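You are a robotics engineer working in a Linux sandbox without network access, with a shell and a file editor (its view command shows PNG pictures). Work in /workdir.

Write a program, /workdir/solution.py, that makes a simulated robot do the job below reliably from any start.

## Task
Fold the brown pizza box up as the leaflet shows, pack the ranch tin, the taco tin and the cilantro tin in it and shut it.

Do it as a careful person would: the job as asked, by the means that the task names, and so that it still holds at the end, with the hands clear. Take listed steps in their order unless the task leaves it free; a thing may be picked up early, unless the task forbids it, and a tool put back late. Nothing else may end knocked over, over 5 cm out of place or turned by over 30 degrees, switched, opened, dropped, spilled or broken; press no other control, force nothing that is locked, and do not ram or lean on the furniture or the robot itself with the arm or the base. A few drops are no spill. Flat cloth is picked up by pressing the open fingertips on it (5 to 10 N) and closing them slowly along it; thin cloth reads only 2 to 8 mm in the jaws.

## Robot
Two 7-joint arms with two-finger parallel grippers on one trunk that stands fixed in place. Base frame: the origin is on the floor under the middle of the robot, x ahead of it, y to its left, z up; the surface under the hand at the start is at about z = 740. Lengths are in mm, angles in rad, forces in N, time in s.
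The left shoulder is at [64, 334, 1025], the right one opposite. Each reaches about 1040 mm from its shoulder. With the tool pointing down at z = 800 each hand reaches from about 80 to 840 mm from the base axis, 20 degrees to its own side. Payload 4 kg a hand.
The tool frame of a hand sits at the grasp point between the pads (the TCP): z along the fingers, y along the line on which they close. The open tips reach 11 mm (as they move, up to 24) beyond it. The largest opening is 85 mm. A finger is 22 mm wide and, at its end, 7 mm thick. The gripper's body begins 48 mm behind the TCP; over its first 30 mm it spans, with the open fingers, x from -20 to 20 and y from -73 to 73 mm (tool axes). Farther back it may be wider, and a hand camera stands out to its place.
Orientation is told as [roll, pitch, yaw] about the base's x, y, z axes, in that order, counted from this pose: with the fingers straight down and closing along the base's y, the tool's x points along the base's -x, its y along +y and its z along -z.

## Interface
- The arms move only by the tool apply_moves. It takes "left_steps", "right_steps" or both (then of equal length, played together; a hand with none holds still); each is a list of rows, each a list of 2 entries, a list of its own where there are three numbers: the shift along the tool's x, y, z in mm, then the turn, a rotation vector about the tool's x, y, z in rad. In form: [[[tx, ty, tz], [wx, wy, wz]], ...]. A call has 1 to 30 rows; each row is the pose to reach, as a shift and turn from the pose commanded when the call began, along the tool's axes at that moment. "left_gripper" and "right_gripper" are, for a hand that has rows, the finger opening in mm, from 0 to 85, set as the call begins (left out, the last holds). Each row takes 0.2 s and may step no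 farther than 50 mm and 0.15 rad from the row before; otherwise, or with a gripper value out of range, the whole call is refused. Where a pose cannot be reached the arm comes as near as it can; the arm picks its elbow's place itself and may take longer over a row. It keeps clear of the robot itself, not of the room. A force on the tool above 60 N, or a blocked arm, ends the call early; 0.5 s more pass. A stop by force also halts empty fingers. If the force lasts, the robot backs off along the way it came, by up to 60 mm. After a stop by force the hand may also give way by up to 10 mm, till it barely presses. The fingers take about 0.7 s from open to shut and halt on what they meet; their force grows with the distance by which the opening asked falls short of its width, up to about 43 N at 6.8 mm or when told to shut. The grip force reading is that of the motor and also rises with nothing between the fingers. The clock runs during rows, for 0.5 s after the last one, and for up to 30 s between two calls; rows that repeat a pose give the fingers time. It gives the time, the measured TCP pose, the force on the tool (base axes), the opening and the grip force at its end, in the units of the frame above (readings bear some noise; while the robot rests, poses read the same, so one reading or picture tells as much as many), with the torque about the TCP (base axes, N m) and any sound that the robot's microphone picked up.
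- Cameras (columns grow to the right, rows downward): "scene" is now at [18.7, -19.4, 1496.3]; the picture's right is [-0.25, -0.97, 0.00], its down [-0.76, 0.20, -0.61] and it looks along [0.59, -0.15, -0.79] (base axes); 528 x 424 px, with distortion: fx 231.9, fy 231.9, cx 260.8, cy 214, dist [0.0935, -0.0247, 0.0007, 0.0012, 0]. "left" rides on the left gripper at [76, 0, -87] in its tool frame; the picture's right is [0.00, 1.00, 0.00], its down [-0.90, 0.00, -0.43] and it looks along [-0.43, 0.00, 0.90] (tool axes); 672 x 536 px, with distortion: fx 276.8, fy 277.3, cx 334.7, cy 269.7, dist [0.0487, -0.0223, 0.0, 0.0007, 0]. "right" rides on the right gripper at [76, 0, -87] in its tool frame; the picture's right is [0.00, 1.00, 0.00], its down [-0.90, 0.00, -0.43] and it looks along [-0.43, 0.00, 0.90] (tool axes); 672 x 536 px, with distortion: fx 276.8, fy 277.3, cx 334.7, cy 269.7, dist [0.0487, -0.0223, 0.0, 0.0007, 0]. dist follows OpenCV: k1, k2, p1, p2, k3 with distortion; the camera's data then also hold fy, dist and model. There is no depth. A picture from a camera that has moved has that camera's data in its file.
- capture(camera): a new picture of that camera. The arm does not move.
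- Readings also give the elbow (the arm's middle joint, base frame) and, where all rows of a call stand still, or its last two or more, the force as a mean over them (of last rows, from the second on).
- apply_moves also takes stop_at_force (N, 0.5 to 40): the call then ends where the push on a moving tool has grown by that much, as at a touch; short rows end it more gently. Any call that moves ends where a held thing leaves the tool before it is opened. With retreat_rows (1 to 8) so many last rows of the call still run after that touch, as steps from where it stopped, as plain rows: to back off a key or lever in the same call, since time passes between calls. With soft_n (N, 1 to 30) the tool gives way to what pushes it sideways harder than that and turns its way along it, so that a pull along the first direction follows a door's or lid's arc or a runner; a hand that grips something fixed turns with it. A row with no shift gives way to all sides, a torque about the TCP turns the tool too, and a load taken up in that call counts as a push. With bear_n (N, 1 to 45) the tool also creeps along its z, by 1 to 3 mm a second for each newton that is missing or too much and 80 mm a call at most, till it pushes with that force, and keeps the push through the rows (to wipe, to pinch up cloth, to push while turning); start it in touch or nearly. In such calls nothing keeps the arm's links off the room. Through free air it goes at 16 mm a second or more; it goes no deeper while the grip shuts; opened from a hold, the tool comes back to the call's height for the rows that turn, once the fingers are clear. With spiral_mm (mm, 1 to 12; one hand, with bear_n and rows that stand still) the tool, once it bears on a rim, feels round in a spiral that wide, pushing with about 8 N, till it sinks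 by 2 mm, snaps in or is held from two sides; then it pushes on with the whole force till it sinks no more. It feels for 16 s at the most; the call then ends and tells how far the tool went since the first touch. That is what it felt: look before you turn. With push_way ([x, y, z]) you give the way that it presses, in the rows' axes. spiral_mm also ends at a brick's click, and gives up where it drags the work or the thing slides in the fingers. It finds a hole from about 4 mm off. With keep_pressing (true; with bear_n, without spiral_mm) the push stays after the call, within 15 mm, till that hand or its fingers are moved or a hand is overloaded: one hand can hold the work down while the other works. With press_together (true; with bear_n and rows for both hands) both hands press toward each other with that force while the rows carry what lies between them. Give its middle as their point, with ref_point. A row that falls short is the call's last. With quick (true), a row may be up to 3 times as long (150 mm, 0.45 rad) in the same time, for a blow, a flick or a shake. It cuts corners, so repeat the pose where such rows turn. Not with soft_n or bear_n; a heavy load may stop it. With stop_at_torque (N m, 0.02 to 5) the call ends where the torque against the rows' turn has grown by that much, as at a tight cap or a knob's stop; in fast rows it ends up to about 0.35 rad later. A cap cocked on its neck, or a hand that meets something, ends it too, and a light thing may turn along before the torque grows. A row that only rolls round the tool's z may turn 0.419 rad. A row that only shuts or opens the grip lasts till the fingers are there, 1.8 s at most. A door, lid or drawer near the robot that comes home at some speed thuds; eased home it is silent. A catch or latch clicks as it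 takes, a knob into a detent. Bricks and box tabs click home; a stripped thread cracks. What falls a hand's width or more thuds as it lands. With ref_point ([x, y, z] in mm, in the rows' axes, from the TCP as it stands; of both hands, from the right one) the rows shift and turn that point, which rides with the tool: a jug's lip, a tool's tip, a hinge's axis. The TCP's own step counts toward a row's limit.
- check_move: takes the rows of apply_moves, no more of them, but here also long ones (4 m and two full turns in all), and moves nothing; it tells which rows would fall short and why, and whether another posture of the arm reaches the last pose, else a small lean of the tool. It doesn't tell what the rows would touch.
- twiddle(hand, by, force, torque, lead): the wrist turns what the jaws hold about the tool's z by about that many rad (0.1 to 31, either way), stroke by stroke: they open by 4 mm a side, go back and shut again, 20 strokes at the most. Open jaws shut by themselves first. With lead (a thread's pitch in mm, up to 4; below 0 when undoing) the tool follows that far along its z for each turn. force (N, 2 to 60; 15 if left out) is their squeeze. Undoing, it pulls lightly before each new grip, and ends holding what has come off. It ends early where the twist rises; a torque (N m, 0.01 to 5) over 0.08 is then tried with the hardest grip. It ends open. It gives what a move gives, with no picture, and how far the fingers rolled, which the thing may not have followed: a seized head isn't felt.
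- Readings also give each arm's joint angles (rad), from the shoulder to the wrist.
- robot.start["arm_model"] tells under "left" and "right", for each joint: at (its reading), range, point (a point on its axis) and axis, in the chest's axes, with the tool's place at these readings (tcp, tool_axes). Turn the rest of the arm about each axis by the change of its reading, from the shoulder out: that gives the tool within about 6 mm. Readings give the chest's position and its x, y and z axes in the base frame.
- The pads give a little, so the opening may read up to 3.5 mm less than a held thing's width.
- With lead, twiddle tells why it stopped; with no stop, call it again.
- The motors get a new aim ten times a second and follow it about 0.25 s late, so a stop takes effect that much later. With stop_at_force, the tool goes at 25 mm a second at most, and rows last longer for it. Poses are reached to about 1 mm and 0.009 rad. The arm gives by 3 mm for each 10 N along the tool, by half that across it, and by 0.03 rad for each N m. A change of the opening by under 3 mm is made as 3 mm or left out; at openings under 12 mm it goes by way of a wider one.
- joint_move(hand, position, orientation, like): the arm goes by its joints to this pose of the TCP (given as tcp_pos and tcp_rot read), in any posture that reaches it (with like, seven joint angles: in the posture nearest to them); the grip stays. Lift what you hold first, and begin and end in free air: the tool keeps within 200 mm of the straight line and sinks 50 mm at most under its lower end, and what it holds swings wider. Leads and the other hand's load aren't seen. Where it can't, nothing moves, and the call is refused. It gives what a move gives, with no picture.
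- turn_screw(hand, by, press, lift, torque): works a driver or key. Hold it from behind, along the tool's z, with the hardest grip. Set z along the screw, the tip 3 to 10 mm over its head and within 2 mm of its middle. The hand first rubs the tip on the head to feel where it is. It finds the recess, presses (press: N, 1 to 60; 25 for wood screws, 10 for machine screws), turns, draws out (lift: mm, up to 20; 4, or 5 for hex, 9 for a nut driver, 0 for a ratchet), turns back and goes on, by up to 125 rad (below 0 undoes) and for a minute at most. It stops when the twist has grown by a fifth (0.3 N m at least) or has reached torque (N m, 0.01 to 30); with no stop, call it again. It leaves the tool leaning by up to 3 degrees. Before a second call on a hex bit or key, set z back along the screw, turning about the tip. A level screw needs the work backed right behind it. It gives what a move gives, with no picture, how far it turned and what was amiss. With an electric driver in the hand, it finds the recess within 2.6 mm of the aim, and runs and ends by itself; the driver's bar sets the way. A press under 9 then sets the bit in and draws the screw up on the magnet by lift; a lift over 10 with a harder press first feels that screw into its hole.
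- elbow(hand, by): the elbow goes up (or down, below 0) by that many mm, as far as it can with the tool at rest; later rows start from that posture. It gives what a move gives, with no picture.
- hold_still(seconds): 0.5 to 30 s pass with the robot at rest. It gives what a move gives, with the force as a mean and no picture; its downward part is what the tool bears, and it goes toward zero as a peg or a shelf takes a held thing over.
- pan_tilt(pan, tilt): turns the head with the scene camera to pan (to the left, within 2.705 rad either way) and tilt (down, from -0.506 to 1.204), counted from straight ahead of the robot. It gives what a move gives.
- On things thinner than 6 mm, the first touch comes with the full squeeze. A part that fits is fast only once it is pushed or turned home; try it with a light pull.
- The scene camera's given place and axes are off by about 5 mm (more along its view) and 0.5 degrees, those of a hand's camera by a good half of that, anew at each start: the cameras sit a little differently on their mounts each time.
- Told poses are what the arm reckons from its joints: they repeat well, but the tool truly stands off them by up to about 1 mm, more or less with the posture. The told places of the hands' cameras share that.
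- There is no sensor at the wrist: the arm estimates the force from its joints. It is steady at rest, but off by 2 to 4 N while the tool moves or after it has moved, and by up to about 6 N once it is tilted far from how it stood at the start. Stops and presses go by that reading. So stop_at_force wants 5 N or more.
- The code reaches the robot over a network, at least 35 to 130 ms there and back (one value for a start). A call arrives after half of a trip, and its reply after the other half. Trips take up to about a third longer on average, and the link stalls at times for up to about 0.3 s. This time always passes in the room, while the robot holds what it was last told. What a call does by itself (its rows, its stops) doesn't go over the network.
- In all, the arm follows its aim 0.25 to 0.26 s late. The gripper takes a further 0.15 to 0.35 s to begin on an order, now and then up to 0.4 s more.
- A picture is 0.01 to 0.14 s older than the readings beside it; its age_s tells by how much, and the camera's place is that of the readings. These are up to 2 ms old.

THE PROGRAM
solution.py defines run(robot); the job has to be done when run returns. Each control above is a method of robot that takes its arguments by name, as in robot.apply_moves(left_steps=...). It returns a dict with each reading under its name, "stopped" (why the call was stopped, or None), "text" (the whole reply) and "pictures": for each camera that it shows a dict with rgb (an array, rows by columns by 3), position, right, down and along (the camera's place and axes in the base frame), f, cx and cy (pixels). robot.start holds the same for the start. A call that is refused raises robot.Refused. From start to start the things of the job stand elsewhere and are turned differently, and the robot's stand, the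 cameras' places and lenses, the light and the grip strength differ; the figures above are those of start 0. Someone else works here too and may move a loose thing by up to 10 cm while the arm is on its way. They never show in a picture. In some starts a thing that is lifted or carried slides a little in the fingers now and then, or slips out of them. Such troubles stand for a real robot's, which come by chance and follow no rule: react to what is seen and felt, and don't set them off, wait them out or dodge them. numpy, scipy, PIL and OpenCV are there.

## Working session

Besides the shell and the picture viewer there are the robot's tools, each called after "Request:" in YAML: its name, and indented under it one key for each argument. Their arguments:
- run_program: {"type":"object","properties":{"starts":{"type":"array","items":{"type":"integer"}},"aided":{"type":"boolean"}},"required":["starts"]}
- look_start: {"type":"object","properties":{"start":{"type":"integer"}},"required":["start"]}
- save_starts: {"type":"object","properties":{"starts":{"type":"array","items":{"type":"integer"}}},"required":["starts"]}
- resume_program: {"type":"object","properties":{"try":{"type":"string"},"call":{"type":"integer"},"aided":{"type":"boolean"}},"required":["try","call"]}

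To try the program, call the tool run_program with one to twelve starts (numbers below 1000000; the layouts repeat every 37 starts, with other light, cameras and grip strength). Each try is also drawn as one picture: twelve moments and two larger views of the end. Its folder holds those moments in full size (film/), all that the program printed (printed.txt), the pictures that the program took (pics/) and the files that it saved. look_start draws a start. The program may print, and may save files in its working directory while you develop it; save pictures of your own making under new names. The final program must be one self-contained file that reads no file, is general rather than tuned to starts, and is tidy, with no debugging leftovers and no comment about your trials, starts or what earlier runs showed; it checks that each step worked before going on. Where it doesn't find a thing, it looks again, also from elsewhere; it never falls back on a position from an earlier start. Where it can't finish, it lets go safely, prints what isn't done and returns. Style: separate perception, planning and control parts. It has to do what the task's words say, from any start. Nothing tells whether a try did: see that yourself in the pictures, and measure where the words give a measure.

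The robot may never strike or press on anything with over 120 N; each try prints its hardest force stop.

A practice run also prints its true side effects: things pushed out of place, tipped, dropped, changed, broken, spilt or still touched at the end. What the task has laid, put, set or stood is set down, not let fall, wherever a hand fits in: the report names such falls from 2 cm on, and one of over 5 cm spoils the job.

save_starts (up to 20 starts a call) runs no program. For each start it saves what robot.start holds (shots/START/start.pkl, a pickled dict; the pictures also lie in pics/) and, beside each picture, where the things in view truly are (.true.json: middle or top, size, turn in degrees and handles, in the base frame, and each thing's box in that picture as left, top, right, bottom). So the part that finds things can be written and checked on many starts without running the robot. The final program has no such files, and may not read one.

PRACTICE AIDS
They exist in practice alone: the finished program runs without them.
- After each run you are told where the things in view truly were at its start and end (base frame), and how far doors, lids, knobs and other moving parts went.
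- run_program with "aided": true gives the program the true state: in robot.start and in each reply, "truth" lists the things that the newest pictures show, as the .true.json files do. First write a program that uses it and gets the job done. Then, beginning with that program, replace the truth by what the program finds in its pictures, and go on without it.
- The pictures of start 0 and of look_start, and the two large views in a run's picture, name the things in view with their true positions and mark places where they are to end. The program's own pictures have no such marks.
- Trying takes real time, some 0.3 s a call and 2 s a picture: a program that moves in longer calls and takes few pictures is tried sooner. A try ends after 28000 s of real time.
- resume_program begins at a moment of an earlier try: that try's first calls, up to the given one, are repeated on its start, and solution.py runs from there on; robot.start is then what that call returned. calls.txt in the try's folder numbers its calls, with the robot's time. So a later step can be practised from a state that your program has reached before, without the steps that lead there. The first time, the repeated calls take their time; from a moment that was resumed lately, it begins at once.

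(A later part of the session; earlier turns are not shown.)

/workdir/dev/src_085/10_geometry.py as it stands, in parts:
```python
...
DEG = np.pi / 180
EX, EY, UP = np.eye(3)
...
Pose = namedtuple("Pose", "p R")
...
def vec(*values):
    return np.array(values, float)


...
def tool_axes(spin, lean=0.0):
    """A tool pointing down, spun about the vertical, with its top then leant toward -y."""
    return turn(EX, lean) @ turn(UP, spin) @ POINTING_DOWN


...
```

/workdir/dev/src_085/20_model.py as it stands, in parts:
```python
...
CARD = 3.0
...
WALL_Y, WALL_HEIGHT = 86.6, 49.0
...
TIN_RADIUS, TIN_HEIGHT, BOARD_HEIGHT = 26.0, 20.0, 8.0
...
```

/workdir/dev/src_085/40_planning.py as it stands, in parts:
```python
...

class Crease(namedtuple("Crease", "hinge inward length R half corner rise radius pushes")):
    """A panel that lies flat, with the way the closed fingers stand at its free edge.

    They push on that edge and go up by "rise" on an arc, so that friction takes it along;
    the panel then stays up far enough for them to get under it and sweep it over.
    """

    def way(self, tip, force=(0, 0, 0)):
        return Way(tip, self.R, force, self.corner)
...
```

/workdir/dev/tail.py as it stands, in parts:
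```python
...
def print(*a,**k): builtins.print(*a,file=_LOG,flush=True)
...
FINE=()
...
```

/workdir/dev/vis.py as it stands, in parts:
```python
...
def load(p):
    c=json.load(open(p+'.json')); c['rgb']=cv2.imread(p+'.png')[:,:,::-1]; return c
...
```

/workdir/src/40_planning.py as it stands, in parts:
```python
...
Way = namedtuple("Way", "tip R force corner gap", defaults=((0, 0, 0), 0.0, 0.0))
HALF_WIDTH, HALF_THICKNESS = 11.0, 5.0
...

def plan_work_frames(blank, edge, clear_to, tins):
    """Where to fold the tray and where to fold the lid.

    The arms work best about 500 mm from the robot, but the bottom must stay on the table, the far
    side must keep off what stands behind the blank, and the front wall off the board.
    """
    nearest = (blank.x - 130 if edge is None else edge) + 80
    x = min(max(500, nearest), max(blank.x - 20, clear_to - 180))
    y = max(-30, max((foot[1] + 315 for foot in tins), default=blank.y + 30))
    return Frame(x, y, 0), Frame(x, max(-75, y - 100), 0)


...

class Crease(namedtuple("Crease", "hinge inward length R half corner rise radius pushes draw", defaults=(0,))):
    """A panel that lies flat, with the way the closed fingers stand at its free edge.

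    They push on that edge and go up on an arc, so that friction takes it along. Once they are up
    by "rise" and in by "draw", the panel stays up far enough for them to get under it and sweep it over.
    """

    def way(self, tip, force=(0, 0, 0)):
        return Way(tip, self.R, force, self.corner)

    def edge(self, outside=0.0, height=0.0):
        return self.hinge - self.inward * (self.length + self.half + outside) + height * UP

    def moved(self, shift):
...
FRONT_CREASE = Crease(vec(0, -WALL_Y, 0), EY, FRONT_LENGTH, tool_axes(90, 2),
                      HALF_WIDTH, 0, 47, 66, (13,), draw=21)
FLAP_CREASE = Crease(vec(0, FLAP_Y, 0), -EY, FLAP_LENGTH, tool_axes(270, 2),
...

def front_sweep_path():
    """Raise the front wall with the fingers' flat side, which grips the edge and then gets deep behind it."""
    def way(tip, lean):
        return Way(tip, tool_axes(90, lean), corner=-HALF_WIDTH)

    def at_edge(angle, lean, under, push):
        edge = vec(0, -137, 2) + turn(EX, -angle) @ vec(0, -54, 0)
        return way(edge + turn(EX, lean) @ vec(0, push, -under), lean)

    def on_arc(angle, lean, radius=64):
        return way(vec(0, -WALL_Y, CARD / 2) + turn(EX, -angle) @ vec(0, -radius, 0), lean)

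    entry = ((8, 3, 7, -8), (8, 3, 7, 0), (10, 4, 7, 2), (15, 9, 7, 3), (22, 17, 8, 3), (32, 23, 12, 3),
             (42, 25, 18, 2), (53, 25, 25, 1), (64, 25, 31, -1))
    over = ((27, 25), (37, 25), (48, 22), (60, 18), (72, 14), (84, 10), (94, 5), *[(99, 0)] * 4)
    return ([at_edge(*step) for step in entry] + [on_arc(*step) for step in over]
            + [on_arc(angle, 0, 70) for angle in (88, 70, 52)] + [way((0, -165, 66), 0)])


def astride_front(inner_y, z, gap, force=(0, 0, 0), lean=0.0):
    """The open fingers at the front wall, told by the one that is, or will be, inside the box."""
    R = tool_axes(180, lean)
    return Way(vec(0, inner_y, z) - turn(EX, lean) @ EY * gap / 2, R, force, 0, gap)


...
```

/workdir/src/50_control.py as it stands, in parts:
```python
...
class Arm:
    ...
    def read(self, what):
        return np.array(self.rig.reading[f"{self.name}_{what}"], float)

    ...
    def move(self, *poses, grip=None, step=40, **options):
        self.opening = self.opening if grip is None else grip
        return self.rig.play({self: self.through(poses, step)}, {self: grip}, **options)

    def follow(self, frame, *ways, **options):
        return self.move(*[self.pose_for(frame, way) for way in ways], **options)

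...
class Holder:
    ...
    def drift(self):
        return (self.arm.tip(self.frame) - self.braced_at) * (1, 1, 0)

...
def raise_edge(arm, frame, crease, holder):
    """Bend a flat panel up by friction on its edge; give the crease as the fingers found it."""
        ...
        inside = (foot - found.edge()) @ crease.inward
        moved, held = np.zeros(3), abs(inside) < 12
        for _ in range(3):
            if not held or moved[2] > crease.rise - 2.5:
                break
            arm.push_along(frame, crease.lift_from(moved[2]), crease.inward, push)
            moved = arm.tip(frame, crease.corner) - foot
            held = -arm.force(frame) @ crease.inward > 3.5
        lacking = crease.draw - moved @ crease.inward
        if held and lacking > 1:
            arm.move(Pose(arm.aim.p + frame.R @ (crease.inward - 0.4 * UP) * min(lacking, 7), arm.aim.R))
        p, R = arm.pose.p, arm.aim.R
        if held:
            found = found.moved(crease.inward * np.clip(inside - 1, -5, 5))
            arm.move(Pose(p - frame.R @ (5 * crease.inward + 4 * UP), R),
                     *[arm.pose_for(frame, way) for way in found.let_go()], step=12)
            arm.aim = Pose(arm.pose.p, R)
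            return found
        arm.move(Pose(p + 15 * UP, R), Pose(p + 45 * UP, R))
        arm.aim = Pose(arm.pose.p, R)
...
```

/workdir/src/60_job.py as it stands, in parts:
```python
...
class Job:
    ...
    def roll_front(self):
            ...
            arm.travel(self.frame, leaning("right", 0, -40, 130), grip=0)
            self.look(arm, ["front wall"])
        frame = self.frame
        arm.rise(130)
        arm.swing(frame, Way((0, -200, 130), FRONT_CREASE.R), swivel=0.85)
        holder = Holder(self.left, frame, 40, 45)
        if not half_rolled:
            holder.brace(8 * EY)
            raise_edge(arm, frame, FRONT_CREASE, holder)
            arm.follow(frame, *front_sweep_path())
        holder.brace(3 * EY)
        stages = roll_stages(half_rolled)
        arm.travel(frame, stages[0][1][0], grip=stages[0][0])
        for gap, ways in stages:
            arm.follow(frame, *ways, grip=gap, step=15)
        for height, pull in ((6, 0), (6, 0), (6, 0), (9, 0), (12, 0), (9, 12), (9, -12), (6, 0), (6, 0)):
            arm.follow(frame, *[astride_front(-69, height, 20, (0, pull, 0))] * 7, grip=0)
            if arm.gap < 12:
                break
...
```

```bash
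cd /workdir && sed -n '12,52p' runs/092_start49/log.txt | cut -c1-200
```

```text
115 211.9 raise_edge<roll_front R[-0.4 -208.7 7.7] F[-2 0 7] g0 eo120
116 212.6 raise_edge<roll_front R[-0.3 -208.6 7.6] F[-4 0 17] g0 eo120
117 213.6 raise_edge<roll_front R[-0.8 -201. 2. ] F[0 3 -2] g0 eo120 ra[15 -302 18] ta[103 -326 18]
118 214.3 raise_edge<roll_front R[-1.8 -201. -0. ] F[0 -3 2] g0 eo120
119 216.3 push_along<raise_edge R[-1.8 -200.8 -0.1] F[0 -13 2] g0 eo122
120 220.5 push_along<raise_edge R[-1.4 -172. 46.3] F[0 0 -1] g0 eo122 top=12
121 221.4 raise_edge<roll_front R[-1.6 -171.3 61.7] F[0 0 -1] g0 eo121
122 222.3 raise_edge<roll_front R[-2.1 -171.9 91.9] F[1 -1 -2] g0 eo119
123 223.2 raise_edge<roll_front R[-0.9 -190.5 82.9] F[1 0 -2] g0 eo119
124 224.7 raise_edge<roll_front R[0.8 -208.7 74.4] F[0 0 0] g0 eo119
125 225.4 raise_edge<roll_front R[1. -209.3 43.6] F[1 -1 -1] g0 eo119
126 226.2 raise_edge<roll_front R[1.1 -208.5 14.4] F[1 1 -2] g0 eo117
127 226.9 roll_front R[1.1 -208.1 7.9] F[-2 0 14] g0 eo112
128 227.7 roll_front R[3.9 -202.6 8. ] F[0 -1 13] g0 eo114 ra[16 -297 18] ta[104 -323 18] ci[177 -377 18]
129 228.4 roll_front R[3.9 -201.2 8.1] F[2 -3 9] g0 eo112
130 229.2 roll_front R[3.4 -199.3 9.2] F[3 -5 2] g0 eo99 ra[15 -293 18] ta[103 -319 18] ci[176 -374 18]
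131 229.9 roll_front R[2.6 -198.4 10.2] F[1 -7 1] g0 eo88 top=14 in=2
132 230.7 roll_front R[2.4 -197.4 12. ] F[3 -6 0] g0 eo79 top=16
133 231.4 roll_front R[2.4 -194.2 17. ] F[1 -12 3] g0 eo73 top=21 in=5
134 232.2 roll_front R[2.5 -191.9 20.2] F[-2 -20 8] g0 eo70 top=24 in=7
135 232.9 roll_front R[1.3 -169.8 17.3] F[1 -1 -2] g0 eo67 fw=11 top=27 box(494.1,0.5,0.2)
136 233.8 roll_front R[1.7 -160.2 17. ] F[2 -3 -2] g0 eo65 fw=13 top=31 in=10
137 234.5 roll_front R[0.9 -153.9 25. ] F[2 -2 -2] g0 eo66 fw=20
138 235.3 roll_front R[0.7 -148.2 34.3] F[1 -3 -3] g0 eo67 fw=28 top=29 in=9
139 236.0 roll_front R[0.7 -140.8 44.6] F[1 -3 -1] g0 eo71 fw=41 top=22 in=5
140 236.8 roll_front R[1.3 -130.3 53.3] F[0 -2 -1] g0 eo78 fw=53 top=20
141 237.5 roll_front R[1.5 -118. 60.1] F[0 -3 -1] g0 eo87 fw=66
142 238.3 roll_front R[1.5 -104.4 63.7] F[0 -1 0] g0 eo95 fw=78
143 239.0 roll_front R[1.1 -94. 64.6] F[0 -2 1] g0 eo104 fw=88
144 239.8 roll_front R[1.1 -90. 65.6] F[1 -5 1] g0 eo115 fw=91 top=23
145 240.5 roll_front R[1.1 -89.9 65.5] F[0 -5 1] g0 eo114
146 241.3 roll_front R[1.1 -89.9 65.5] F[0 -5 1] g0 eo114
147 242.1 roll_front R[1.1 -89.9 65.5] F[0 -5 1] g0 eo114
148 242.9 roll_front R[0.6 -100.6 71.1] F[1 0 -2] g0 eo114 fw=82 top=17 in=3
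149 243.6 roll_front R[1.1 -121.2 66.7] F[0 1 -1] g0 eo113 fw=67
150 244.4 roll_front R[0.5 -140.4 56.5] F[0 -1 0] g0 eo112 fw=56 top=16
151 245.1 roll_front R[0.6 -175.5 65.4] F[0 1 -1] g0 eo112 fw=48
152 245.9 brace<roll_front L[-0.6 31.1 4.7] F[0 4 38] g0 eo46
Traceback (most recent call last):
  File "solution.py", line 1917, in run
    try: main(job)
```

```bash
cd /workdir; cat dev/load.py; python3 - <<'E'
import json,glob,numpy as np
for s in range(37):
    T={}
    for f in glob.glob(f'shots/{s}/pics/*.true.json'):
        t=json.load(open(f)); t=t['things'] if isinstance(t,dict) else t
        for x in t: T[x['name']]=x
    b=T.get('seasoning board')
    if s==0: print(b, list(T))
    if not b: print(s,'no board'); continue
    c=np.array(b['centre'][:2]); a=np.radians(b['yaw']); R=np.array([[np.cos(a),-np.sin(a)],[np.sin(a),np.cos(a)]])
    sz=np.array(b['size'][:2])/2
    cor=np.array([c+R@(sz*k) for k in ((1,1),(1,-1),(-1,-1),(-1,1))])
    tins=np.array([T[n+' tin']['centre'][:2] for n in ('ranch','taco','cilantro') if n+' tin' in T])
    k=cor[:,1].argmax()
    box=T['brown pizza box']
    print(s,'yaw',b['yaw'],'corner',cor[k].round(),'tin maxy',tins[:,1].max(),'diff',round(cor[k,1]-tins[:,1].max()),'box',box['centre'][:2],box['yaw'],'local tins',((tins-c)@R).round().astype(int).tolist())
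E
```

```text
import json,glob,cv2,numpy as np,time,pickle
def src(*pre):
    g={}
    exec(compile(''.join(open(f).read() for f in sorted(glob.glob('/workdir/src/*.py')) if not pre or f.split('/')[-1][0] in pre),'src','exec'),g); return g
def data(p):
    c=json.load(open(p+'.json')); c['rgb']=cv2.imread(p+'.png')[:,:,::-1]; return c
POSES=json.load(open('/workdir/dev/poses.json'))
np.set_printoptions(suppress=True,precision=2,linewidth=200)
def draw(pic,marks,frame,M=None):
    im=np.clip(np.array(pic.data['rgb'])*1.5,0,255).astype(np.uint8)[:,:,::-1].copy()
    a=frame.world(marks.centre-marks.span*.3); b=frame.world(marks.centre+marks.span*.3)
    ua,va=pic.project(a); ub,vb=pic.project(b); st=M.strength()[0] if M else None
    for i in range(len(a)):
        if M and not M.seen[i]: continue
        if min(ua[i],ub[i])<-50: continue
        col=(0,int(255*min(1,st[i]*1.5)),int(255*(1-min(1,st[i]*1.5)))) if M else (255,0,0)
        cv2.line(im,(int(ua[i]*16),int(va[i]*16)),(int(ub[i]*16),int(vb[i]*16)),col,1,cv2.LINE_AA,4)
    return im
KEY=lambda n:n.replace('far','right').replace('near','left').replace('wing','lid wing').replace('flap','lid flap')
def looks(run):
    """(picture path, call number, fit record) for each capture of a run"""
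    caps=[int(l.split()[0]) for l in open(run+'/calls.txt') if 'capture' in l]
    pics=[p[:-4] for p in sorted(glob.glob(run+'/pics/*.png')) if not p.split('/')[-1].startswith('000')]
    recs={}
    for l in open(run+'/fits.jsonl'):
        r=json.loads(l); recs.setdefault(r['n'],r)
    return [(p,n,recs[n]) for p,n in zip(pics[::-1],caps[::-1]) if n in recs][::-1]
def true_angles(g,r): return {n:r['true'][KEY(n)] for n in g['PANELS'] if KEY(n) in r['true']}
{'name': 'seasoning board', 'centre': [669.0, -443.0, 744.0], 'size': [130.0, 280.0, 8.0], 'yaw': -90.0, 'tilt': 0, 'foot_top_z': [740.0, 748.0], 'box': [-7, 304, 126, 409]} ['brown pizza box', 'ranch tin', 'brown pizza box inside', 'taco tin', 'cilantro tin', 'brown pizza box left lid wing', 'brown pizza box left back ear', 'brown pizza box lid', 'brown pizza box back wall', 'brown pizza box lid flap', 'brown pizza box left front ear', 'brown pizza box left side', 'brown pizza box right lid wing', 'brown pizza box right back ear', 'seasoning board', 'brown pizza box inner wall']
0 yaw -90.0 corner [ 529. -378.] tin maxy -435.0 diff 57 box [545.0, -119.0] 28.0 local tins [[8, -90], [-8, 0], [7, 90]]
1 no board
2 yaw 83.0 corner [ 486. -214.] tin maxy -278.0 diff 64 box [632.0, 14.0] 2.0 local tins [[8, -90], [-8, 0], [7, 91]]
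3 no board
4 yaw 120.0 corner [ 721. -231.] tin maxy -305.0 diff 74 box [603.0, -28.0] -17.0 local tins [[8, -90], [-8, 0], [8, 90]]
5 yaw 126.0 corner [ 785. -309.] tin maxy -385.0 diff 76 box [653.0, -82.0] 0.0 local tins [[8, -90], [-9, 0], [7, 90]]
6 yaw -96.0 corner [ 495. -234.] tin maxy -305.0 diff 71 box [507.0, 13.0] -15.0 local tins [[7, -90], [-8, 0], [9, 90]]
7 yaw 62.0 corner [ 592. -258.] tin maxy -331.0 diff 73 box [628.0, -59.0] -14.0 local tins [[8, -90], [-8, 0], [8, 91]]
8 yaw -119.0 corner [ 415. -234.] tin maxy -323.0 diff 89 box [417.0, -14.0] 23.0 local tins [[9, -90], [-8, 0], [8, 90]]
9 yaw 64.0 corner [ 467. -217.] tin maxy -290.0 diff 73 box [455.0, 29.0] 23.0 local tins [[8, -91], [-8, 0], [8, 90]]
10 yaw -103.0 corner [ 595. -335.] tin maxy -417.0 diff 82 box [649.0, -64.0] 16.0 local tins [[8, -91], [-8, 0], [9, 90]]
11 yaw -112.0 corner [ 437. -249.] tin maxy -337.0 diff 88 box [577.0, 16.0] 7.0 local tins [[9, -89], [-8, 0], [8, 90]]
12 yaw -115.0 corner [ 496. -220.] tin maxy -308.0 diff 88 box [658.0, -65.0] 7.0 local tins [[9, -90], [-8, 0], [7, 89]]
13 yaw -77.0 corner [ 639. -387.] tin maxy -470.0 diff 83 box [583.0, -158.0] 23.0 local tins [[7, -90], [-8, 1], [9, 90]]
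14 yaw -106.0 corner [ 604. -269.] tin maxy -353.0 diff 84 box [574.0, -42.0] -26.0 local tins [[8, -89], [-9, 1], [7, 91]]
15 no board
16 no board
17 yaw 98.0 corner [ 843. -235.] tin maxy -298.0 diff 63 box [617.0, -35.0] -8.0 local tins [[9, -90], [-8, 0], [8, 90]]
18 yaw -97.0 corner [ 495. -281.] tin maxy -355.0 diff 74 box [532.0, -86.0] -1.0 local tins [[9, -91], [-8, -1], [8, 90]]
19 yaw -78.0 corner [ 792. -264.] tin maxy -346.0 diff 82 box [649.0, 46.0] 23.0 local tins [[9, -91], [-7, -1], [8, 89]]
20 yaw -99.0 corner [ 447. -287.] tin maxy -365.0 diff 78 box [603.0, -50.0] 5.0 local tins [[8, -90], [-8, 0], [8, 89]]
21 yaw 67.0 corner [ 581. -203.] tin maxy -276.0 diff 73 box [568.0, 33.0] 34.0 local tins [[9, -90], [-9, 0], [7, 90]]
22 yaw 72.0 corner [ 655. -233.] tin maxy -302.0 diff 69 box [635.0, 3.0] 7.0 local tins [[8, -90], [-8, 1], [9, 90]]
23 yaw 86.0 corner [ 458. -235.] tin maxy -295.0 diff 60 box [462.0, 31.0] -13.0 local tins [[7, -91], [-8, -1], [9, 90]]
24 yaw -113.0 corner [ 496. -242.] tin maxy -328.0 diff 86 box [517.0, 32.0] -2.0 local tins [[7, -90], [-9, 0], [9, 90]]
25 yaw 103.0 corner [ 760. -205.] tin maxy -273.0 diff 68 box [502.0, -14.0] 19.0 local tins [[7, -90], [-8, 1], [8, 91]]
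26 yaw 71.0 corner [ 383. -264.] tin maxy -335.0 diff 71 box [567.0, -23.0] -8.0 local tins [[9, -90], [-9, 0], [7, 90]]
27 yaw -107.0 corner [ 579. -246.] tin maxy -331.0 diff 85 box [569.0, -6.0] 3.0 local tins [[9, -90], [-7, 0], [8, 90]]
28 yaw 112.0 corner [ 731. -254.] tin maxy -326.0 diff 72 box [553.0, -45.0] -4.0 local tins [[8, -90], [-9, 0], [7, 90]]
29 yaw -83.0 corner [ 760. -265.] tin maxy -339.0 diff 74 box [653.0, -34.0] -8.0 local tins [[8, -91], [-8, 0], [8, 90]]
30 no board
31 no board
32 yaw -69.0 corner [ 938. -347.] tin maxy -433.0 diff 86 box [640.0, -77.0] -3.0 local tins [[8, -90], [-8, 0], [8, 90]]
33 yaw 79.0 corner [ 568. -313.] tin maxy -379.0 diff 66 box [548.0, -45.0] -1.0 local tins [[8, -90], [-8, -1], [8, 90]]
34 yaw -75.0 corner [ 786. -201.] tin maxy -286.0 diff 85 box [618.0, 6.0] 9.0 local tins [[8, -90], [-7, 0], [10, 90]]
35 yaw 83.0 corner [ 478. -294.] tin maxy -358.0 diff 64 box [564.0, -59.0] -20.0 local tins [[8, -90], [-8, 0], [7, 90]]
36 yaw -101.0 corner [ 569. -296.] tin maxy -378.0 diff 82 box [653.0, 15.0] 1.0 local tins [[8, -90], [-8, -1], [7, 90]]
```

```bash
cd /workdir && cat src/34_table.py src/32_folds.py src/20_model.py
```

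```text
def find_table_edge(pictures, blank):
    """The x of the table's front edge, or None: a long step in colour that two views agree on."""
    xs, ys = np.arange(blank.x - 420, blank.x - 50, 2.0), np.arange(blank.y - 350, blank.y + 420, 4.0)
    x, y = np.meshgrid(xs, ys, indexing="ij")
    on = blank.local(np.dstack([x, y, 0 * x]))
    bare = (np.abs(on[..., 0]) > 150) | (on[..., 1] < -205) | (on[..., 1] > 350)
    votes = []
    for picture in pictures:
        layers = picture.layers.copy()
        layers[..., CLEAR] = 1
        top = cv2.blur(picture.top_view(xs, ys, 0, layers), (5, 3))
        beyond, before = np.roll(top, -3, 0), np.roll(top, 3, 0)
        usable = bare & (np.minimum(beyond, before)[..., CLEAR] > 0.99) & (beyond[..., TINT] > 0.3)
        usable[:4] = usable[-4:] = False
        change = beyond - before
        step = np.minimum(np.hypot(change[..., BRIGHT], 2 * change[..., TINT]) / 0.3, 1)
        votes.append((step * usable).sum(1) / np.maximum(usable.sum(1), 40))
    agreed = np.sort(votes, 0)[-2]
    if agreed.max() < 0.55:
        return None
    return xs[agreed > 0.9 * agreed.max()].max() - 4


def find_clear_depth(pictures, blank):
    """The x up to which the table behind the blank is seen to be bare."""
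    xs, ys = np.arange(blank.x + 100, blank.x + 330, 4.0), np.arange(-130, 260, 5.0)
    bare = np.any([picture.top_view(xs, ys, 0)[..., CLEAR] > 0.9 for picture in pictures], 0)
    return xs[np.argmin(np.r_[bare[:-1].mean(1) > 0.85, False])]


# How pure a tin's colour is, from log red, green and blue: near 1 on the tin, 0 on all else.
TIN_COLOURS = {
    "ranch": lambda r, g, b: np.minimum((b - r) / 0.8, (b - g) / 0.25),
    "taco": lambda r, g, b: np.minimum((r - g - 0.22) / 0.7, (r - b) / 0.9),
    "cilantro": lambda r, g, b: np.minimum((g - r) / 0.5, (g - b) / 0.45),
}
Tin = namedtuple("Tin", "foot likeness")


def centroid(polygon):
    moments = cv2.moments(polygon)
    return vec(moments["m10"], moments["m01"]) / max(moments["m00"], 1e-9)


def tin_outline(picture, foot):
    """The outline in the picture of a tin that stands on this point."""
    around = np.linspace(0, 2 * np.pi, 36, endpoint=False)
    ring = foot + TIN_RADIUS * np.c_[np.cos(around), np.sin(around), 0 * around]
    return cv2.convexHull(np.stack(picture.project(np.vstack([ring, ring + TIN_HEIGHT * UP])), -1))


def find_tin(picture, name, height=BOARD_HEIGHT):
    """The tin of this name, taken to stand at this height above the table, or None."""
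    smooth = cv2.GaussianBlur(picture.colour, (0, 0), 1)
    purity = TIN_COLOURS[name](*np.moveaxis(smooth, -1, 0)) * (smooth.max(2) > 3.2)
    tins = []
    for level in (0.5, 0.35, 0.2):
        patch = cv2.morphologyEx((purity > level).astype(np.uint8), cv2.MORPH_OPEN, np.ones((3, 3)))
        patch = cv2.morphologyEx(patch, cv2.MORPH_CLOSE, np.ones((7, 7)))
        for contour in cv2.findContours(patch, cv2.RETR_EXTERNAL, cv2.CHAIN_APPROX_SIMPLE)[0]:
            x, y, width, rows = cv2.boundingRect(contour)
            if cv2.contourArea(contour) > 60 and purity[y:y + rows, x:x + width].max() > 0.5:
                tins.append(tin_under(picture, cv2.convexHull(contour).astype(np.float32), height))
    return max((tin for tin in tins if tin and tin.likeness > 0.3), key=lambda tin: tin.likeness, default=None)


def tin_under(picture, patch, height):
    """The tin that would show where this patch does, and how well their outlines agree."""
    place, axes = picture.camera()
    middle = centroid(patch)
    ray = np.r_[(middle - (picture.data["cx"], picture.data["cy"])) / picture.data["f"], 1] @ axes
    if unit(ray)[2] > -0.3:
        return None
    foot = place + ray * (TABLE_Z + height + TIN_HEIGHT / 2 - place[2]) / ray[2] - TIN_HEIGHT / 2 * UP
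    for _ in range(3):
        shown = [centroid(tin_outline(picture, foot + d)) for d in (0 * EX, EX, EY)]
        slopes = np.c_[shown[1] - shown[0], shown[2] - shown[0]]
        foot[:2] += np.linalg.lstsq(slopes, middle - shown[0], rcond=None)[0]
    outline = tin_outline(picture, foot)
    common = cv2.intersectConvexConvex(outline, patch)[0]
    return Tin(foot, common / (cv2.contourArea(outline) + cv2.contourArea(patch) - common))


def stands_on_board(picture, foot):
    """Whether the ground about a tin is the grey board rather than wood or card."""
    around = np.linspace(0, 2 * np.pi, 48, endpoint=False)
    ring = picture.sample((foot + 42 * np.c_[np.cos(around), np.sin(around), 0 * around])[None])[0]
    lit = ring[ring[:, BRIGHT] > 3.9]
    return len(lit) == 0 or np.mean(lit[:, TINT] < GREY_TINT) > 0.5


def find_standing_tin(picture, name, box):
    """The tin of this name, whether it stands in the box, on the board or on the table; or None."""
    tin = find_tin(picture, name)
    if tin and np.abs(box.local(tin.foot)).max() < WALL_Y:
        return find_tin(picture, name, CARD)
    return tin if tin is None or stands_on_board(picture, tin.foot) else find_tin(picture, name, 0)


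def lid_is_down(picture, frame, angles):
    """A lid that is down hides the tins, and lies too low to hide the sides' edges."""
    tins = [find_tin(picture, name, CARD) for name in TIN_COLOURS]
    return (sum(tin.likeness > 0.6 for tin in tins if tin) < 2
            and all(80 < measure_fold(picture, frame, angles, name) < 100 for name in pair("side")))


FLUTE_PITCH = 7.6


def flute_contrast(picture, frame, angles, name):
    """How strongly the flutes show along a panel's long cut edge, were it where these angles put it."""
    R, t = panel_placements(angles)[name]
    corners = np.array([(x, y, CARD / 2) for x, y in PANELS[name].outline])
    a, b = corners[np.abs(corners[:, 0]) == np.abs(corners[:, 0]).max()]
    along = np.arange(1, np.linalg.norm(b - a) - 1, FLUTE_PITCH / 8)
    bright = picture.sample(frame.world((a + unit(b - a) * along[:, None]) @ R.T + t)[None])[0, :, BRIGHT]
    window = np.convolve(np.ones(8), np.ones(24)) / 96
    return np.median(np.abs(np.convolve(bright * np.exp(2j * np.pi * along / FLUTE_PITCH), window, "valid")))


def measure_by_flutes(picture, frame, angles, name):
    """The angle of a side, an ear or a wing; 0 if its cut edge shows at none."""
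    candidates = np.arange(-60 if name.endswith(" ear") else 10, 126, 1.0)
    contrast = [flute_contrast(picture, frame, {**angles, name: angle}, name) for angle in candidates]
    contrast = gaussian_filter1d(contrast, 0.7)
    stands_out = contrast.max() > np.clip(4 * np.median(contrast), 0.04, 0.11)
    return float(candidates[contrast.argmax()]) if stands_out else 0.0


def measure_by_outline(picture, frame, angles, name, candidates):
    """The angle at which the free edges beyond a fold show; 0 unless clearly better than lying flat."""
    def strength(angle):
        marks = Marks({**angles, name: angle}, lambda panel: hangs_from(panel, name), hinges=False)
        match = Match(picture, marks, frame, reach=4)
        return match.strength(slack=2.5)[0].sum() / max(match.seen.sum(), 8)

    best = max(candidates, key=strength)
    return float(best) if strength(best) > max(strength(0), strength(4)) + 0.25 else 0.0


def measure_fold(picture, frame, angles, name):
    if name == "flap":
        return measure_by_outline(picture, frame, angles, name, range(40, 81, 2))
    if name == "back wall":
        return measure_by_outline(picture, frame, angles, name, range(20, 56))
    return measure_by_flutes(picture, frame, angles, name)


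# ======================================================================================
# The box
#
# Box frame: the origin is under the middle of the bottom, y runs toward the lid and x away
# from the robot. The sign sx picks the far (+1) or the near (-1) one of two like panels.
# ======================================================================================

CARD = 3.0
SIDE_X, SIDE_LENGTH = 91.4, 49.6
WALL_Y, WALL_HEIGHT = 86.6, 49.0
FRONT_LENGTH = 104.1
LID_X, LID_LENGTH = 87.0, 162.8
WING_LENGTH, FLAP_LENGTH = 41.0, 40.2
FLAP_Y = WALL_Y + WALL_HEIGHT + LID_LENGTH
RIM_Y, RIM_Z = -83.2, 52.0
TIN_RADIUS, TIN_HEIGHT, BOARD_HEIGHT = 26.0, 20.0, 8.0

# The outline is given as the blank lies flat, from one end of the hinge round to the other;
# "out" points from the hinge across the panel and "cuts" numbers the outline's free edges.
Panel = namedtuple("Panel", "parent out outline cuts")


def paired(name, sx):
    return ("far " if sx > 0 else "near ") + name


def pair(name):
    return [paired(name, 1), paired(name, -1)]


def make_panels():
    def across(half):
        return half + [(-x, y) for x, y in half[::-1]]

    panels = {
        "bottom": Panel(None, EY, across([(91.4, -86.6), (91.4, 86.6)]), ()),
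        "front wall": Panel("bottom", -EY, across([(91.4, -86.6), (91.4, -135.6)]), (0, 2)),
        "wall top": Panel("front wall", -EY, across([(88.5, -135.6), (88.5, -142.3)]), ()),
        "inner wall": Panel("wall top", -EY, across([(88.5, -142.3), (85.5, -190.7)]), (0, 1, 2)),
        "back wall": Panel("bottom", EY, across([(91.4, 86.6), (91.4, 135.7)]), (0, 2)),
        "lid": Panel("back wall", EY, across([(87, 135.7), (87, 298.5)]), ()),
        "flap": Panel("lid", EY, across([(81, 298.5), (70, 338.7)]), (0, 1, 2)),
    }
    for sx in (1, -1):
        side = paired("side", sx)
        for name, parent, out, outline, cuts in (
            ("side", "bottom", sx * EX, [(91.4, -83.2), (141, -83.2), (141, 83.2), (91.4, 83.2)], (1,)),
            ("front ear", side, -EY,
             [(94.5, -83.2), (94.5, -143.5), (129.5, -143.5), (139.5, -122), (139.5, -83.2)], (1, 2, 3)),
            ("back ear", side, EY,
             [(94.5, 83.2), (94.5, 139), (129.5, 139), (139.5, 119), (139.5, 83.2)], (1, 2, 3)),
            ("wing", "lid", sx * EX,
             [(87, 140), (104, 153), (128, 186), (128, 275), (87, 291)], (1, 2, 3)),
        ):
            panels[paired(name, sx)] = Panel(parent, out, [(sx * x, y) for x, y in outline], cuts)
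    return panels


PANELS = make_panels()


def panel_placements(angles):
    """For each panel the (R, t) that takes its flat points to the box frame at these fold angles."""
    placed = {"bottom": (np.eye(3), np.zeros(3))}
    for name, panel in PANELS.items():
        if panel.parent:
            R, t = placed[panel.parent]
            hinge = vec(*panel.outline[0], CARD / 2)
            fold = turn(np.cross(panel.out, UP), angles.get(name, 0.0))
            placed[name] = (R @ fold, t + R @ (hinge - fold @ hinge))
    return placed


def lies_flat(name, angles):
    return name is None or (abs(angles.get(name, 0.0)) < 8 and lies_flat(PANELS[name].parent, angles))


def hangs_from(name, root):
    return name is not None and (name == root or hangs_from(PANELS[name].parent, root))
```

```bash
cd /workdir && python3 - <<'E'
import re
p='src/40_planning.py'; s=open(p).read()
s=s.replace('''def plan_work_frames(blank, edge, clear_to, tins):''','''def board_reach(tins):
    """The y of the board's leftmost corner, from the tins that stand in a row along it."""
    middle = np.mean(tins, 0)
    along = np.linalg.svd(tins - middle)[2][0]
    return middle[1] + BOARD_SIZE @ np.abs(along[:2]) / 2


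def plan_work_frames(blank, edge, clear_to, tins):''')
s=s.replace('''    y = max(-30, max((foot[1] + 315 for foot in tins), default=blank.y + 30))
''','''    y = max(-30, board_reach(tins) + 247)
''')
s=s.replace('''corner rise radius pushes draw", defaults=(0,))):''','''corner rise radius pushes")):''')
s=s.replace('''    They push on that edge and go up on an arc, so that friction takes it along. Once they are up
    by "rise" and in by "draw", the panel stays up far enough for them to get under it and sweep it over.
''','''    They push on that edge and go up on an arc, so that friction takes it along. Once they are up
    by "rise", the panel stays up far enough for them to get under it and sweep it over.
''')
s=s.replace("47, 66, (13,), draw=21)","47, 61, (13,))")
a=s.index('def front_sweep_path'); b=s.index('def astride_front')
s=s[:a]+'''def front_sweep_path(shift):
    """Raise the front wall with the fingers' flat side, which grips the edge and then gets deep behind it.

    They come in along the table, since their corner would dig into the edge if it met it.
    """
    def way(y, z, lean):
        return Way(shift + (0, y, z), tool_axes(90, lean), corner=-HALF_WIDTH)

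    def on_arc(angle, lean, radius=64):
        return way(-WALL_Y - radius * np.cos(angle * DEG), CARD / 2 + radius * np.sin(angle * DEG), lean)

    entry = ((-198, 3, 0), (-197, -0.5, 0), (-191, -0.5, 0), (-188, -0.5, 0), (-187.5, 4, 3), (-186, 10, 10),
             (-183.5, 16, 18), (-180, 22, 25), (-176, 27, 25), (-167, 27, 25), (-157, 24, 25), (-148.5, 22, 25))
    over = ((27, 25), (37, 25), (48, 22), (60, 18), (72, 14), (84, 10), (94, 5), *[(99, 0)] * 4)
    return ([way(*step) for step in entry] + [on_arc(*step) for step in over]
            + [on_arc(angle, 0, 70) for angle in (88, 70, 52)] + [way(-165, 66, 0)])


'''+s[b:]
open(p,'w').write(s)
p='src/20_model.py'; s=open(p).read()
s=s.replace("TIN_RADIUS, TIN_HEIGHT, BOARD_HEIGHT = 26.0, 20.0, 8.0\n","TIN_RADIUS, TIN_HEIGHT = 26.0, 20.0\nBOARD_SIZE, BOARD_HEIGHT = vec(130, 280), 8.0\n")
open(p,'w').write(s)
p='src/50_control.py'; s=open(p).read()
s=s.replace('''        lacking = crease.draw - moved @ crease.inward
        if held and lacking > 1:
            arm.move(Pose(arm.aim.p + frame.R @ (crease.inward - 0.4 * UP) * min(lacking, 7), arm.aim.R))
''','')
open(p,'w').write(s)
p='src/60_job.py'; s=open(p).read()
s=s.replace('''            raise_edge(arm, frame, FRONT_CREASE, holder)
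            arm.follow(frame, *front_sweep_path())
''','''            raise_edge(arm, frame, FRONT_CREASE, holder)
            arm.follow(frame, *front_sweep_path(holder.drift()))
''')
open(p,'w').write(s)
E
cat > dev/x_front.py <<'E'
_fsp=front_sweep_path
def front_sweep_path(s):
    global FINE; FINE=('roll_front',); print('   shift',s); return _fsp(s)
_rs=roll_stages
def roll_stages(h): raise SystemError('stop')
E
cp dev/x_front.py dev/x_low.py; echo "FRONT_CREASE=FRONT_CREASE._replace(rise=40,radius=66)" >> dev/x_low.py
X=dev/x_low.py ./build dev 6 6 runs/090_start45/state_6_119.json
```

```text
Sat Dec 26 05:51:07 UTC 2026
```

Request:
resume_program:
  try: "090_start45"
  call: 119
  aided: true

```text
start 45: the program ran to its end; ended at 262 s after 40 calls; force stops 0; side effects: kit box is still touched; picture: runs/093_start45/film.png
truly, at the start (base frame, mm): brown pizza box middle [417.0, -14.0, 741.0], turned 23.0 degrees; ranch tin middle [423.0, -323.0, 758.0], turned -124.0 degrees; brown pizza box inside top [416.0, -12.0, 743.0], turned 23.0 degrees; taco tin middle [510.0, -352.0, 758.0], turned -117.0 degrees; cilantro tin middle [581.0, -410.0, 758.0], turned -110.0 degrees; brown pizza box left side middle [310.0, -59.0, 741.0], turned to 0.0 degrees (shut 90.0, open 0.0); brown pizza box back wall middle [374.0, 89.0, 741.0], turned to -0.0 degrees (shut 90.0, open 0.0); brown pizza box left back ear middle [267.0, 43.0, 741.0], turned to 0.0 degrees (shut 90.0, open 0.0); brown pizza box front wall middle [460.0, -116.0, 741.0], turned to -0.0 degrees (shut 90.0, open 0.0); brown pizza box left front ear middle [354.0, -162.0, 741.0], turned to -0.0 degrees (shut 90.0, open 0.0); brown pizza box wall top middle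 [471.0, -142.0, 741.0], turned to -0.0 degrees (shut 90.0, open 0.0); brown pizza box right side middle [524.0, 31.0, 741.0], turned to 0.0 degrees (shut 90.0, open 0.0); seasoning board middle [506.0, -359.0, 744.0], turned -119.0 degrees; brown pizza box inner wall middle [482.0, -167.0, 741.0], turned to 0.0 degrees (shut 90.0, open 0.0); brown pizza box right back ear middle [481.0, 133.0, 741.0], turned to 0.0 degrees (shut 90.0, open 0.0); brown pizza box right front ear middle [568.0, -72.0, 741.0], turned to -0.0 degrees (shut 90.0, open 0.0)
truly, at the end (base frame, mm): brown pizza box middle [430.0, -12.0, 741.0], turned 1.0 degrees; ranch tin middle [423.0, -323.0, 758.0], turned -124.0 degrees; brown pizza box inside top [430.0, -10.0, 743.0], turned 1.0 degrees; taco tin middle [510.0, -352.0, 758.0], turned -117.0 degrees; cilantro tin middle [581.0, -410.0, 758.0], turned -110.0 degrees; brown pizza box inner wall middle [432.0, -148.0, 804.0], turned to 1.4 degrees (shut 90.0, open 0.0); brown pizza box wall top middle [432.0, -132.0, 781.0], turned to 4.4 degrees (shut 90.0, open 0.0); brown pizza box left back ear middle [365.0, 68.0, 766.0], turned to 96.5 degrees (shut 90.0, open 0.0); brown pizza box back wall middle [429.0, 100.0, 741.0], turned to 0.2 degrees (shut 90.0, open 0.0); brown pizza box right back ear middle [493.0, 69.0, 766.0], turned to 96.5 degrees (shut 90.0, open 0.0); brown pizza box left side middle [338.0, -13.0, 766.0], turned to 88.8 degrees (shut 90.0, open 0.0); brown pizza box front wall middle [432.0, -114.0, 760.0], turned to 49.0 degrees (shut 90.0, open 0.0); brown pizza box right side middle [522.0, -10.0, 766.0], turned to 90.6 degrees (shut 90.0, open 0.0); brown pizza box left front ear middle [368.0, -93.0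, 767.0], turned to 94.7 degrees (shut 90.0, open 0.0); brown pizza box right front ear middle [493.0, -91.0, 766.0], turned to 96.2 degrees (shut 90.0, open 0.0); brown pizza box lid middle [428.0, 206.0, 742.0], turned to -0.2 degrees (shut 90.0, open 0.0)
truly, parts that move: brown pizza box left side turns from 90 (shut) to 0 (open) degrees: 0 at the start, 0 to 89.1 on the way, 88.8 at the end; brown pizza box back wall turns from 90 (shut) to 0 (open) degrees: -0 at the start, -0 to 0.2 on the way, 0.2 at the end; brown pizza box left back ear turns from 90 (shut) to 0 (open) degrees: 0 at the start, 0 to 96.5 on the way, 96.5 at the end; brown pizza box front wall turns from 90 (shut) to 0 (open) degrees: -0 at the start, -0 to 91.3 on the way, 49 at the end; brown pizza box left front ear turns from 90 (shut) to 0 (open) degrees: -0 at the start, -0 to 110.7 on the way, 94.7 at the end; brown pizza box wall top turns from 90 (shut) to 0 (open) degrees: -0 at the start, -0.1 to 16 on the way, 4.4 at the end; brown pizza box right side turns from 90 (shut) to 0 (open) degrees: 0 at the start, 0 to 90.9 on the way, 90.6 at the end; brown pizza box inner wall turns from 90 (shut) to 0 (open) degrees: 0 at the start, 0 to 14.3 on the way, 1.4 at the end
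```

```bash
cd /workdir && ./L | sed -n '7,42p' | cut -c1-160
```

```text
124 227.2 brace<roll_front L[-1.1 29.2 5. ] F[2 2 33] g0
125 229.4 raise_edge<roll_front R[-1. -200.5 -0.1] F[1 -6 3] g0 eo103
126 231.4 push_along<raise_edge R[-1. -200.3 -0.3] F[0 -14 5] g0 eo106
127 235.2 push_along<raise_edge R[-1. -189.2 40.1] F[-3 -12 2] g0 eo110 fw=10 top=15 in=14
128 237.0 raise_edge<roll_front R[-1.1 -213.4 9.2] F[0 -1 1] g0 eo102 fw=1 top=-0 in=0
   shift [-0.1  0.3 -0. ]
129 237.8 roll_front R[0.7 -208. 3.8] F[-2 -1 3] g0 eo108
130 238.7 roll_front R[0.1 -207.1 -0.3] F[0 -2 1] g0 eo107
131 239.5 roll_front R[-0.1 -201.4 -0.1] F[1 -3 1] g0 eo107
132 240.3 roll_front R[-0.4 -200.4 -0. ] F[0 -7 1] g0 eo108
133 241.1 roll_front R[-0.4 -200.2 3.3] F[0 -5 0] g0 eo100 fw=2
134 241.9 roll_front R[-0.1 -199.7 5.7] F[-2 -6 1] g0 eo88 top=1
135 242.7 roll_front R[-0.3 -199.3 7.7] F[-1 -6 1] g0 eo79 fw=4 in=2
136 243.5 roll_front R[0.1 -198.8 10.4] F[-4 -8 1] g0 eo67 top=3
137 244.3 roll_front R[0.1 -198. 12.7] F[0 -9 1] g0 eo59 fw=6 in=4
138 245.3 roll_front R[1.4 -193.5 15.6] F[0 -5 0] g0 eo53 fw=8 top=6 in=6
139 246.1 roll_front R[0.3 -190.6 17.2] F[2 -4 1] g0 eo48 fw=11
140 246.9 roll_front R[0.4 -186.9 22.5] F[0 -6 0] g0 eo48 fw=13 top=9 in=8
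141 247.7 roll_front R[0.5 -177.7 22.9] F[0 -5 1] g0 eo46 fw=17 top=11 in=10
142 248.5 roll_front R[0.6 -167.3 20. ] F[-1 -5 2] g0 eo44 fw=24
143 249.3 roll_front R[1. -161.4 19.9] F[-1 -10 6] g0 eo43 fw=22 top=15 in=14
144 250.0 roll_front R[0.8 -155.1 27.5] F[-1 -7 4] g0 eo43 fw=27
145 250.8 roll_front R[0.8 -147.6 36.5] F[2 -4 2] g0 eo44 fw=37 top=14 in=11
146 251.6 roll_front R[-0.3 -139.4 45.1] F[1 -4 2] g0 eo49 fw=47 top=11 in=9
147 252.4 roll_front R[-0.1 -128.6 53.9] F[1 -3 0] g0 eo56 fw=59 top=8 in=5
148 253.2 roll_front R[0.2 -116.6 60.4] F[0 -3 -2] g0 eo65 fw=72 top=6 in=3
149 254.0 roll_front R[0.2 -103.8 64.2] F[-2 -3 -1] g0 eo76 fw=84
150 254.8 roll_front R[0.2 -94.8 65.4] F[-1 -6 4] g0 eo89 fw=91 top=9
151 255.6 roll_front R[0.4 -91.3 65.7] F[-1 -10 4] g0 eo101 Nfe=110 Ffe=111 top=16 in=8
152 256.4 roll_front R[0.4 -91.3 65.7] F[-1 -10 3] g0 eo101
153 257.2 roll_front R[0.4 -91.2 65.7] F[-1 -10 3] g0 eo101
154 258.0 roll_front R[0.4 -91.1 65.7] F[-1 -10 3] g0 eo101
155 258.7 roll_front R[0. -98.9 71.5] F[1 0 0] g0 eo99 Nfe=96 Ffe=97 fw=88 top=6 in=3
156 259.5 roll_front R[0.1 -120.4 68. ] F[2 -1 3] g0 eo97 fw=74
157 260.3 roll_front R[0.1 -139.7 56.6] F[0 1 1] g0 eo96 fw=62
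158 261.1 roll_front R[0.3 -175.2 66.5] F[1 -1 2] g0 eo93 fw=49 top=4
```

```bash
cd /workdir; X=dev/x_front.py ./build dev 6 6 runs/090_start45/state_6_119.json
```

```text
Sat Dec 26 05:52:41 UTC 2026
```

Request:
resume_program:
  try: "090_start45"
  call: 119
  aided: true

```text
start 45: the program ran to its end; ended at 262 s after 41 calls; force stops 0; side effects: kit box is still touched; picture: runs/094_start45/film.png
truly, at the start (base frame, mm): brown pizza box middle [417.0, -14.0, 741.0], turned 23.0 degrees; ranch tin middle [423.0, -323.0, 758.0], turned -124.0 degrees; brown pizza box inside top [416.0, -12.0, 743.0], turned 23.0 degrees; taco tin middle [510.0, -352.0, 758.0], turned -117.0 degrees; cilantro tin middle [581.0, -410.0, 758.0], turned -110.0 degrees; brown pizza box left side middle [310.0, -59.0, 741.0], turned to 0.0 degrees (shut 90.0, open 0.0); brown pizza box back wall middle [374.0, 89.0, 741.0], turned to -0.0 degrees (shut 90.0, open 0.0); brown pizza box left back ear middle [267.0, 43.0, 741.0], turned to 0.0 degrees (shut 90.0, open 0.0); brown pizza box front wall middle [460.0, -116.0, 741.0], turned to -0.0 degrees (shut 90.0, open 0.0); brown pizza box left front ear middle [354.0, -162.0, 741.0], turned to -0.0 degrees (shut 90.0, open 0.0); brown pizza box wall top middle [471.0, -142.0, 741.0], turned to -0.0 degrees (shut 90.0, open 0.0); brown pizza box right side middle [524.0, 31.0, 741.0], turned to 0.0 degrees (shut 90.0, open 0.0); seasoning board middle [506.0, -359.0, 744.0], turned -119.0 degrees; brown pizza box inner wall middle [482.0, -167.0, 741.0], turned to 0.0 degrees (shut 90.0, open 0.0); brown pizza box right back ear middle [481.0, 133.0, 741.0], turned to 0.0 degrees (shut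 90.0, open 0.0); brown pizza box right front ear middle [568.0, -72.0, 741.0], turned to -0.0 degrees (shut 90.0, open 0.0)
truly, at the end (base frame, mm): brown pizza box middle [430.0, -12.0, 741.0], turned 1.0 degrees; ranch tin middle [423.0, -323.0, 758.0], turned -124.0 degrees; brown pizza box inside top [430.0, -10.0, 743.0], turned 1.0 degrees; taco tin middle [510.0, -352.0, 758.0], turned -117.0 degrees; cilantro tin middle [581.0, -410.0, 758.0], turned -110.0 degrees; brown pizza box inner wall middle [432.0, -146.0, 805.0], turned to 1.4 degrees (shut 90.0, open 0.0); brown pizza box wall top middle [432.0, -132.0, 782.0], turned to 9.2 degrees (shut 90.0, open 0.0); brown pizza box left back ear middle [365.0, 68.0, 766.0], turned to 96.5 degrees (shut 90.0, open 0.0); brown pizza box back wall middle [429.0, 100.0, 741.0], turned to 0.2 degrees (shut 90.0, open 0.0); brown pizza box right back ear middle [493.0, 69.0, 766.0], turned to 96.5 degrees (shut 90.0, open 0.0); brown pizza box left side middle [338.0, -13.0, 766.0], turned to 88.8 degrees (shut 90.0, open 0.0); brown pizza box right side middle [521.0, -11.0, 766.0], turned to 90.7 degrees (shut 90.0, open 0.0); brown pizza box front wall middle [431.0, -114.0, 760.0], turned to 49.1 degrees (shut 90.0, open 0.0); brown pizza box left front ear middle [368.0, -93.0, 767.0], turned to 94.7 degrees (shut 90.0, open 0.0); brown pizza box right front ear middle [493.0, -91.0, 766.0], turned to 96.2 degrees (shut 90.0, open 0.0); brown pizza box lid middle [428.0, 206.0, 742.0], turned to -0.2 degrees (shut 90.0, open 0.0)
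truly, parts that move: brown pizza box left side turns from 90 (shut) to 0 (open) degrees: 0 at the start, 0 to 89.1 on the way, 88.8 at the end; brown pizza box back wall turns from 90 (shut) to 0 (open) degrees: -0 at the start, -0 to 0.2 on the way, 0.2 at the end; brown pizza box left back ear turns from 90 (shut) to 0 (open) degrees: 0 at the start, 0 to 96.5 on the way, 96.5 at the end; brown pizza box front wall turns from 90 (shut) to 0 (open) degrees: -0 at the start, -0 to 91.3 on the way, 49.1 at the end; brown pizza box left front ear turns from 90 (shut) to 0 (open) degrees: -0 at the start, -0 to 108.5 on the way, 94.7 at the end; brown pizza box wall top turns from 90 (shut) to 0 (open) degrees: -0 at the start, -0 to 23.8 on the way, 9.2 at the end; brown pizza box right side turns from 90 (shut) to 0 (open) degrees: 0 at the start, 0 to 90.9 on the way, 90.7 at the end; brown pizza box inner wall turns from 90 (shut) to 0 (open) degrees: 0 at the start, -1.6 to 12.4 on the way, 1.4 at the end
```

```bash
cd /workdir && ./L | sed -n '7,42p' | cut -c1-160
```

```text
124 227.2 brace<roll_front L[-1.1 29.2 5. ] F[2 2 33] g0
125 229.4 raise_edge<roll_front R[-0.6 -200.4 -0.1] F[1 -5 4] g0 eo103
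126 231.4 push_along<raise_edge R[-0.6 -200.4 -0.2] F[1 -13 3] g0 eo105
127 235.6 push_along<raise_edge R[-0.7 -177.6 47.3] F[0 -2 0] g0 eo109 top=5 in=-2
128 236.6 raise_edge<roll_front R[-0.9 -179.9 91.8] F[0 0 1] g0 eo107
129 237.8 raise_edge<roll_front R[-0.2 -208.4 14.8] F[-1 -1 3] g0 eo103
   shift [-0.1  0.3 -0. ]
130 238.6 roll_front R[0.4 -208.9 3.5] F[0 -1 0] g0 eo108
131 239.4 roll_front R[0.1 -207.5 -0.5] F[0 -1 2] g0 eo107
132 240.2 roll_front R[0.4 -201.3 -0.1] F[0 -2 2] g0 eo108
133 240.9 roll_front R[0.5 -200.4 0.3] F[1 -5 3] g0 eo109
134 241.7 roll_front R[0.5 -199.8 3.3] F[-3 -3 2] g0 eo99 top=7 in=0
135 242.5 roll_front R[0.6 -199.4 6.2] F[-1 -5 2] g0 eo88
136 243.3 roll_front R[0.7 -198.4 8.8] F[0 -5 2] g0 eo76 fw=2 top=10 in=2
137 244.1 roll_front R[0.5 -197.4 10.6] F[0 -6 2] g0 eo67
138 244.9 roll_front R[0.9 -196.1 12.9] F[-1 -5 2] g0 eo59 top=12 in=4
139 245.7 roll_front R[1.3 -193.1 15.6] F[-1 -3 1] g0 eo52 fw=6
140 246.4 roll_front R[0.4 -189.4 18.2] F[0 -5 1] g0 eo46 fw=8
141 247.2 roll_front R[0.1 -186.1 22.6] F[-1 -5 0] g0 eo46 fw=10 top=16 in=7
142 248.0 roll_front R[0.1 -177.7 22.8] F[2 -5 4] g0 eo44 fw=13 top=19 in=9
143 248.8 roll_front R[0.2 -167.9 19.6] F[2 -4 2] g0 eo42 fw=16 top=21 in=10
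144 249.6 roll_front R[0.4 -160.4 18.9] F[2 -7 4] g0 eo40 fw=18 top=23 in=12
145 250.4 roll_front R[0.3 -154.4 26.3] F[2 -4 -1] g0 eo41 fw=24
146 251.2 roll_front R[0. -147. 36.1] F[1 -3 -1] g0 eo41 fw=34 top=20 in=9
147 252.0 roll_front R[-0.1 -139.7 45.5] F[0 -6 0] g0 eo49 fw=45 top=17 in=6
148 252.8 roll_front R[0.1 -128.8 54.2] F[0 -4 1] g0 eo56 fw=58 top=13 in=3
149 253.6 roll_front R[0.3 -117.2 60.2] F[0 -3 2] g0 eo64 fw=70
150 254.3 roll_front R[0.4 -104.2 64.6] F[-1 -3 1] g0 eo74 fw=82
151 255.1 roll_front R[0.6 -93.9 65.1] F[-1 -3 2] g0 eo87 fw=91
152 255.9 roll_front R[0.4 -90.4 65.4] F[-1 -8 3] g0 eo99 Nfe=104 Ffe=104 top=21 in=6
153 256.7 roll_front R[0.4 -90.1 65.4] F[-1 -8 3] g0 eo99 Nfe=108 Ffe=108
154 257.5 roll_front R[0.4 -90.1 65.4] F[-1 -8 3] g0 eo99
155 258.3 roll_front R[0.4 -90.1 65.4] F[-1 -8 3] g0 eo99
156 259.3 roll_front R[0.1 -99.4 71.7] F[-1 -2 2] g0 eo98 Nfe=96 Ffe=97 fw=86 top=11 in=3
157 260.1 roll_front R[0. -120.5 68.1] F[0 -1 1] g0 eo97 fw=71
158 260.9 roll_front R[0.3 -139.8 57. ] F[1 0 2] g0 eo96 fw=60
```

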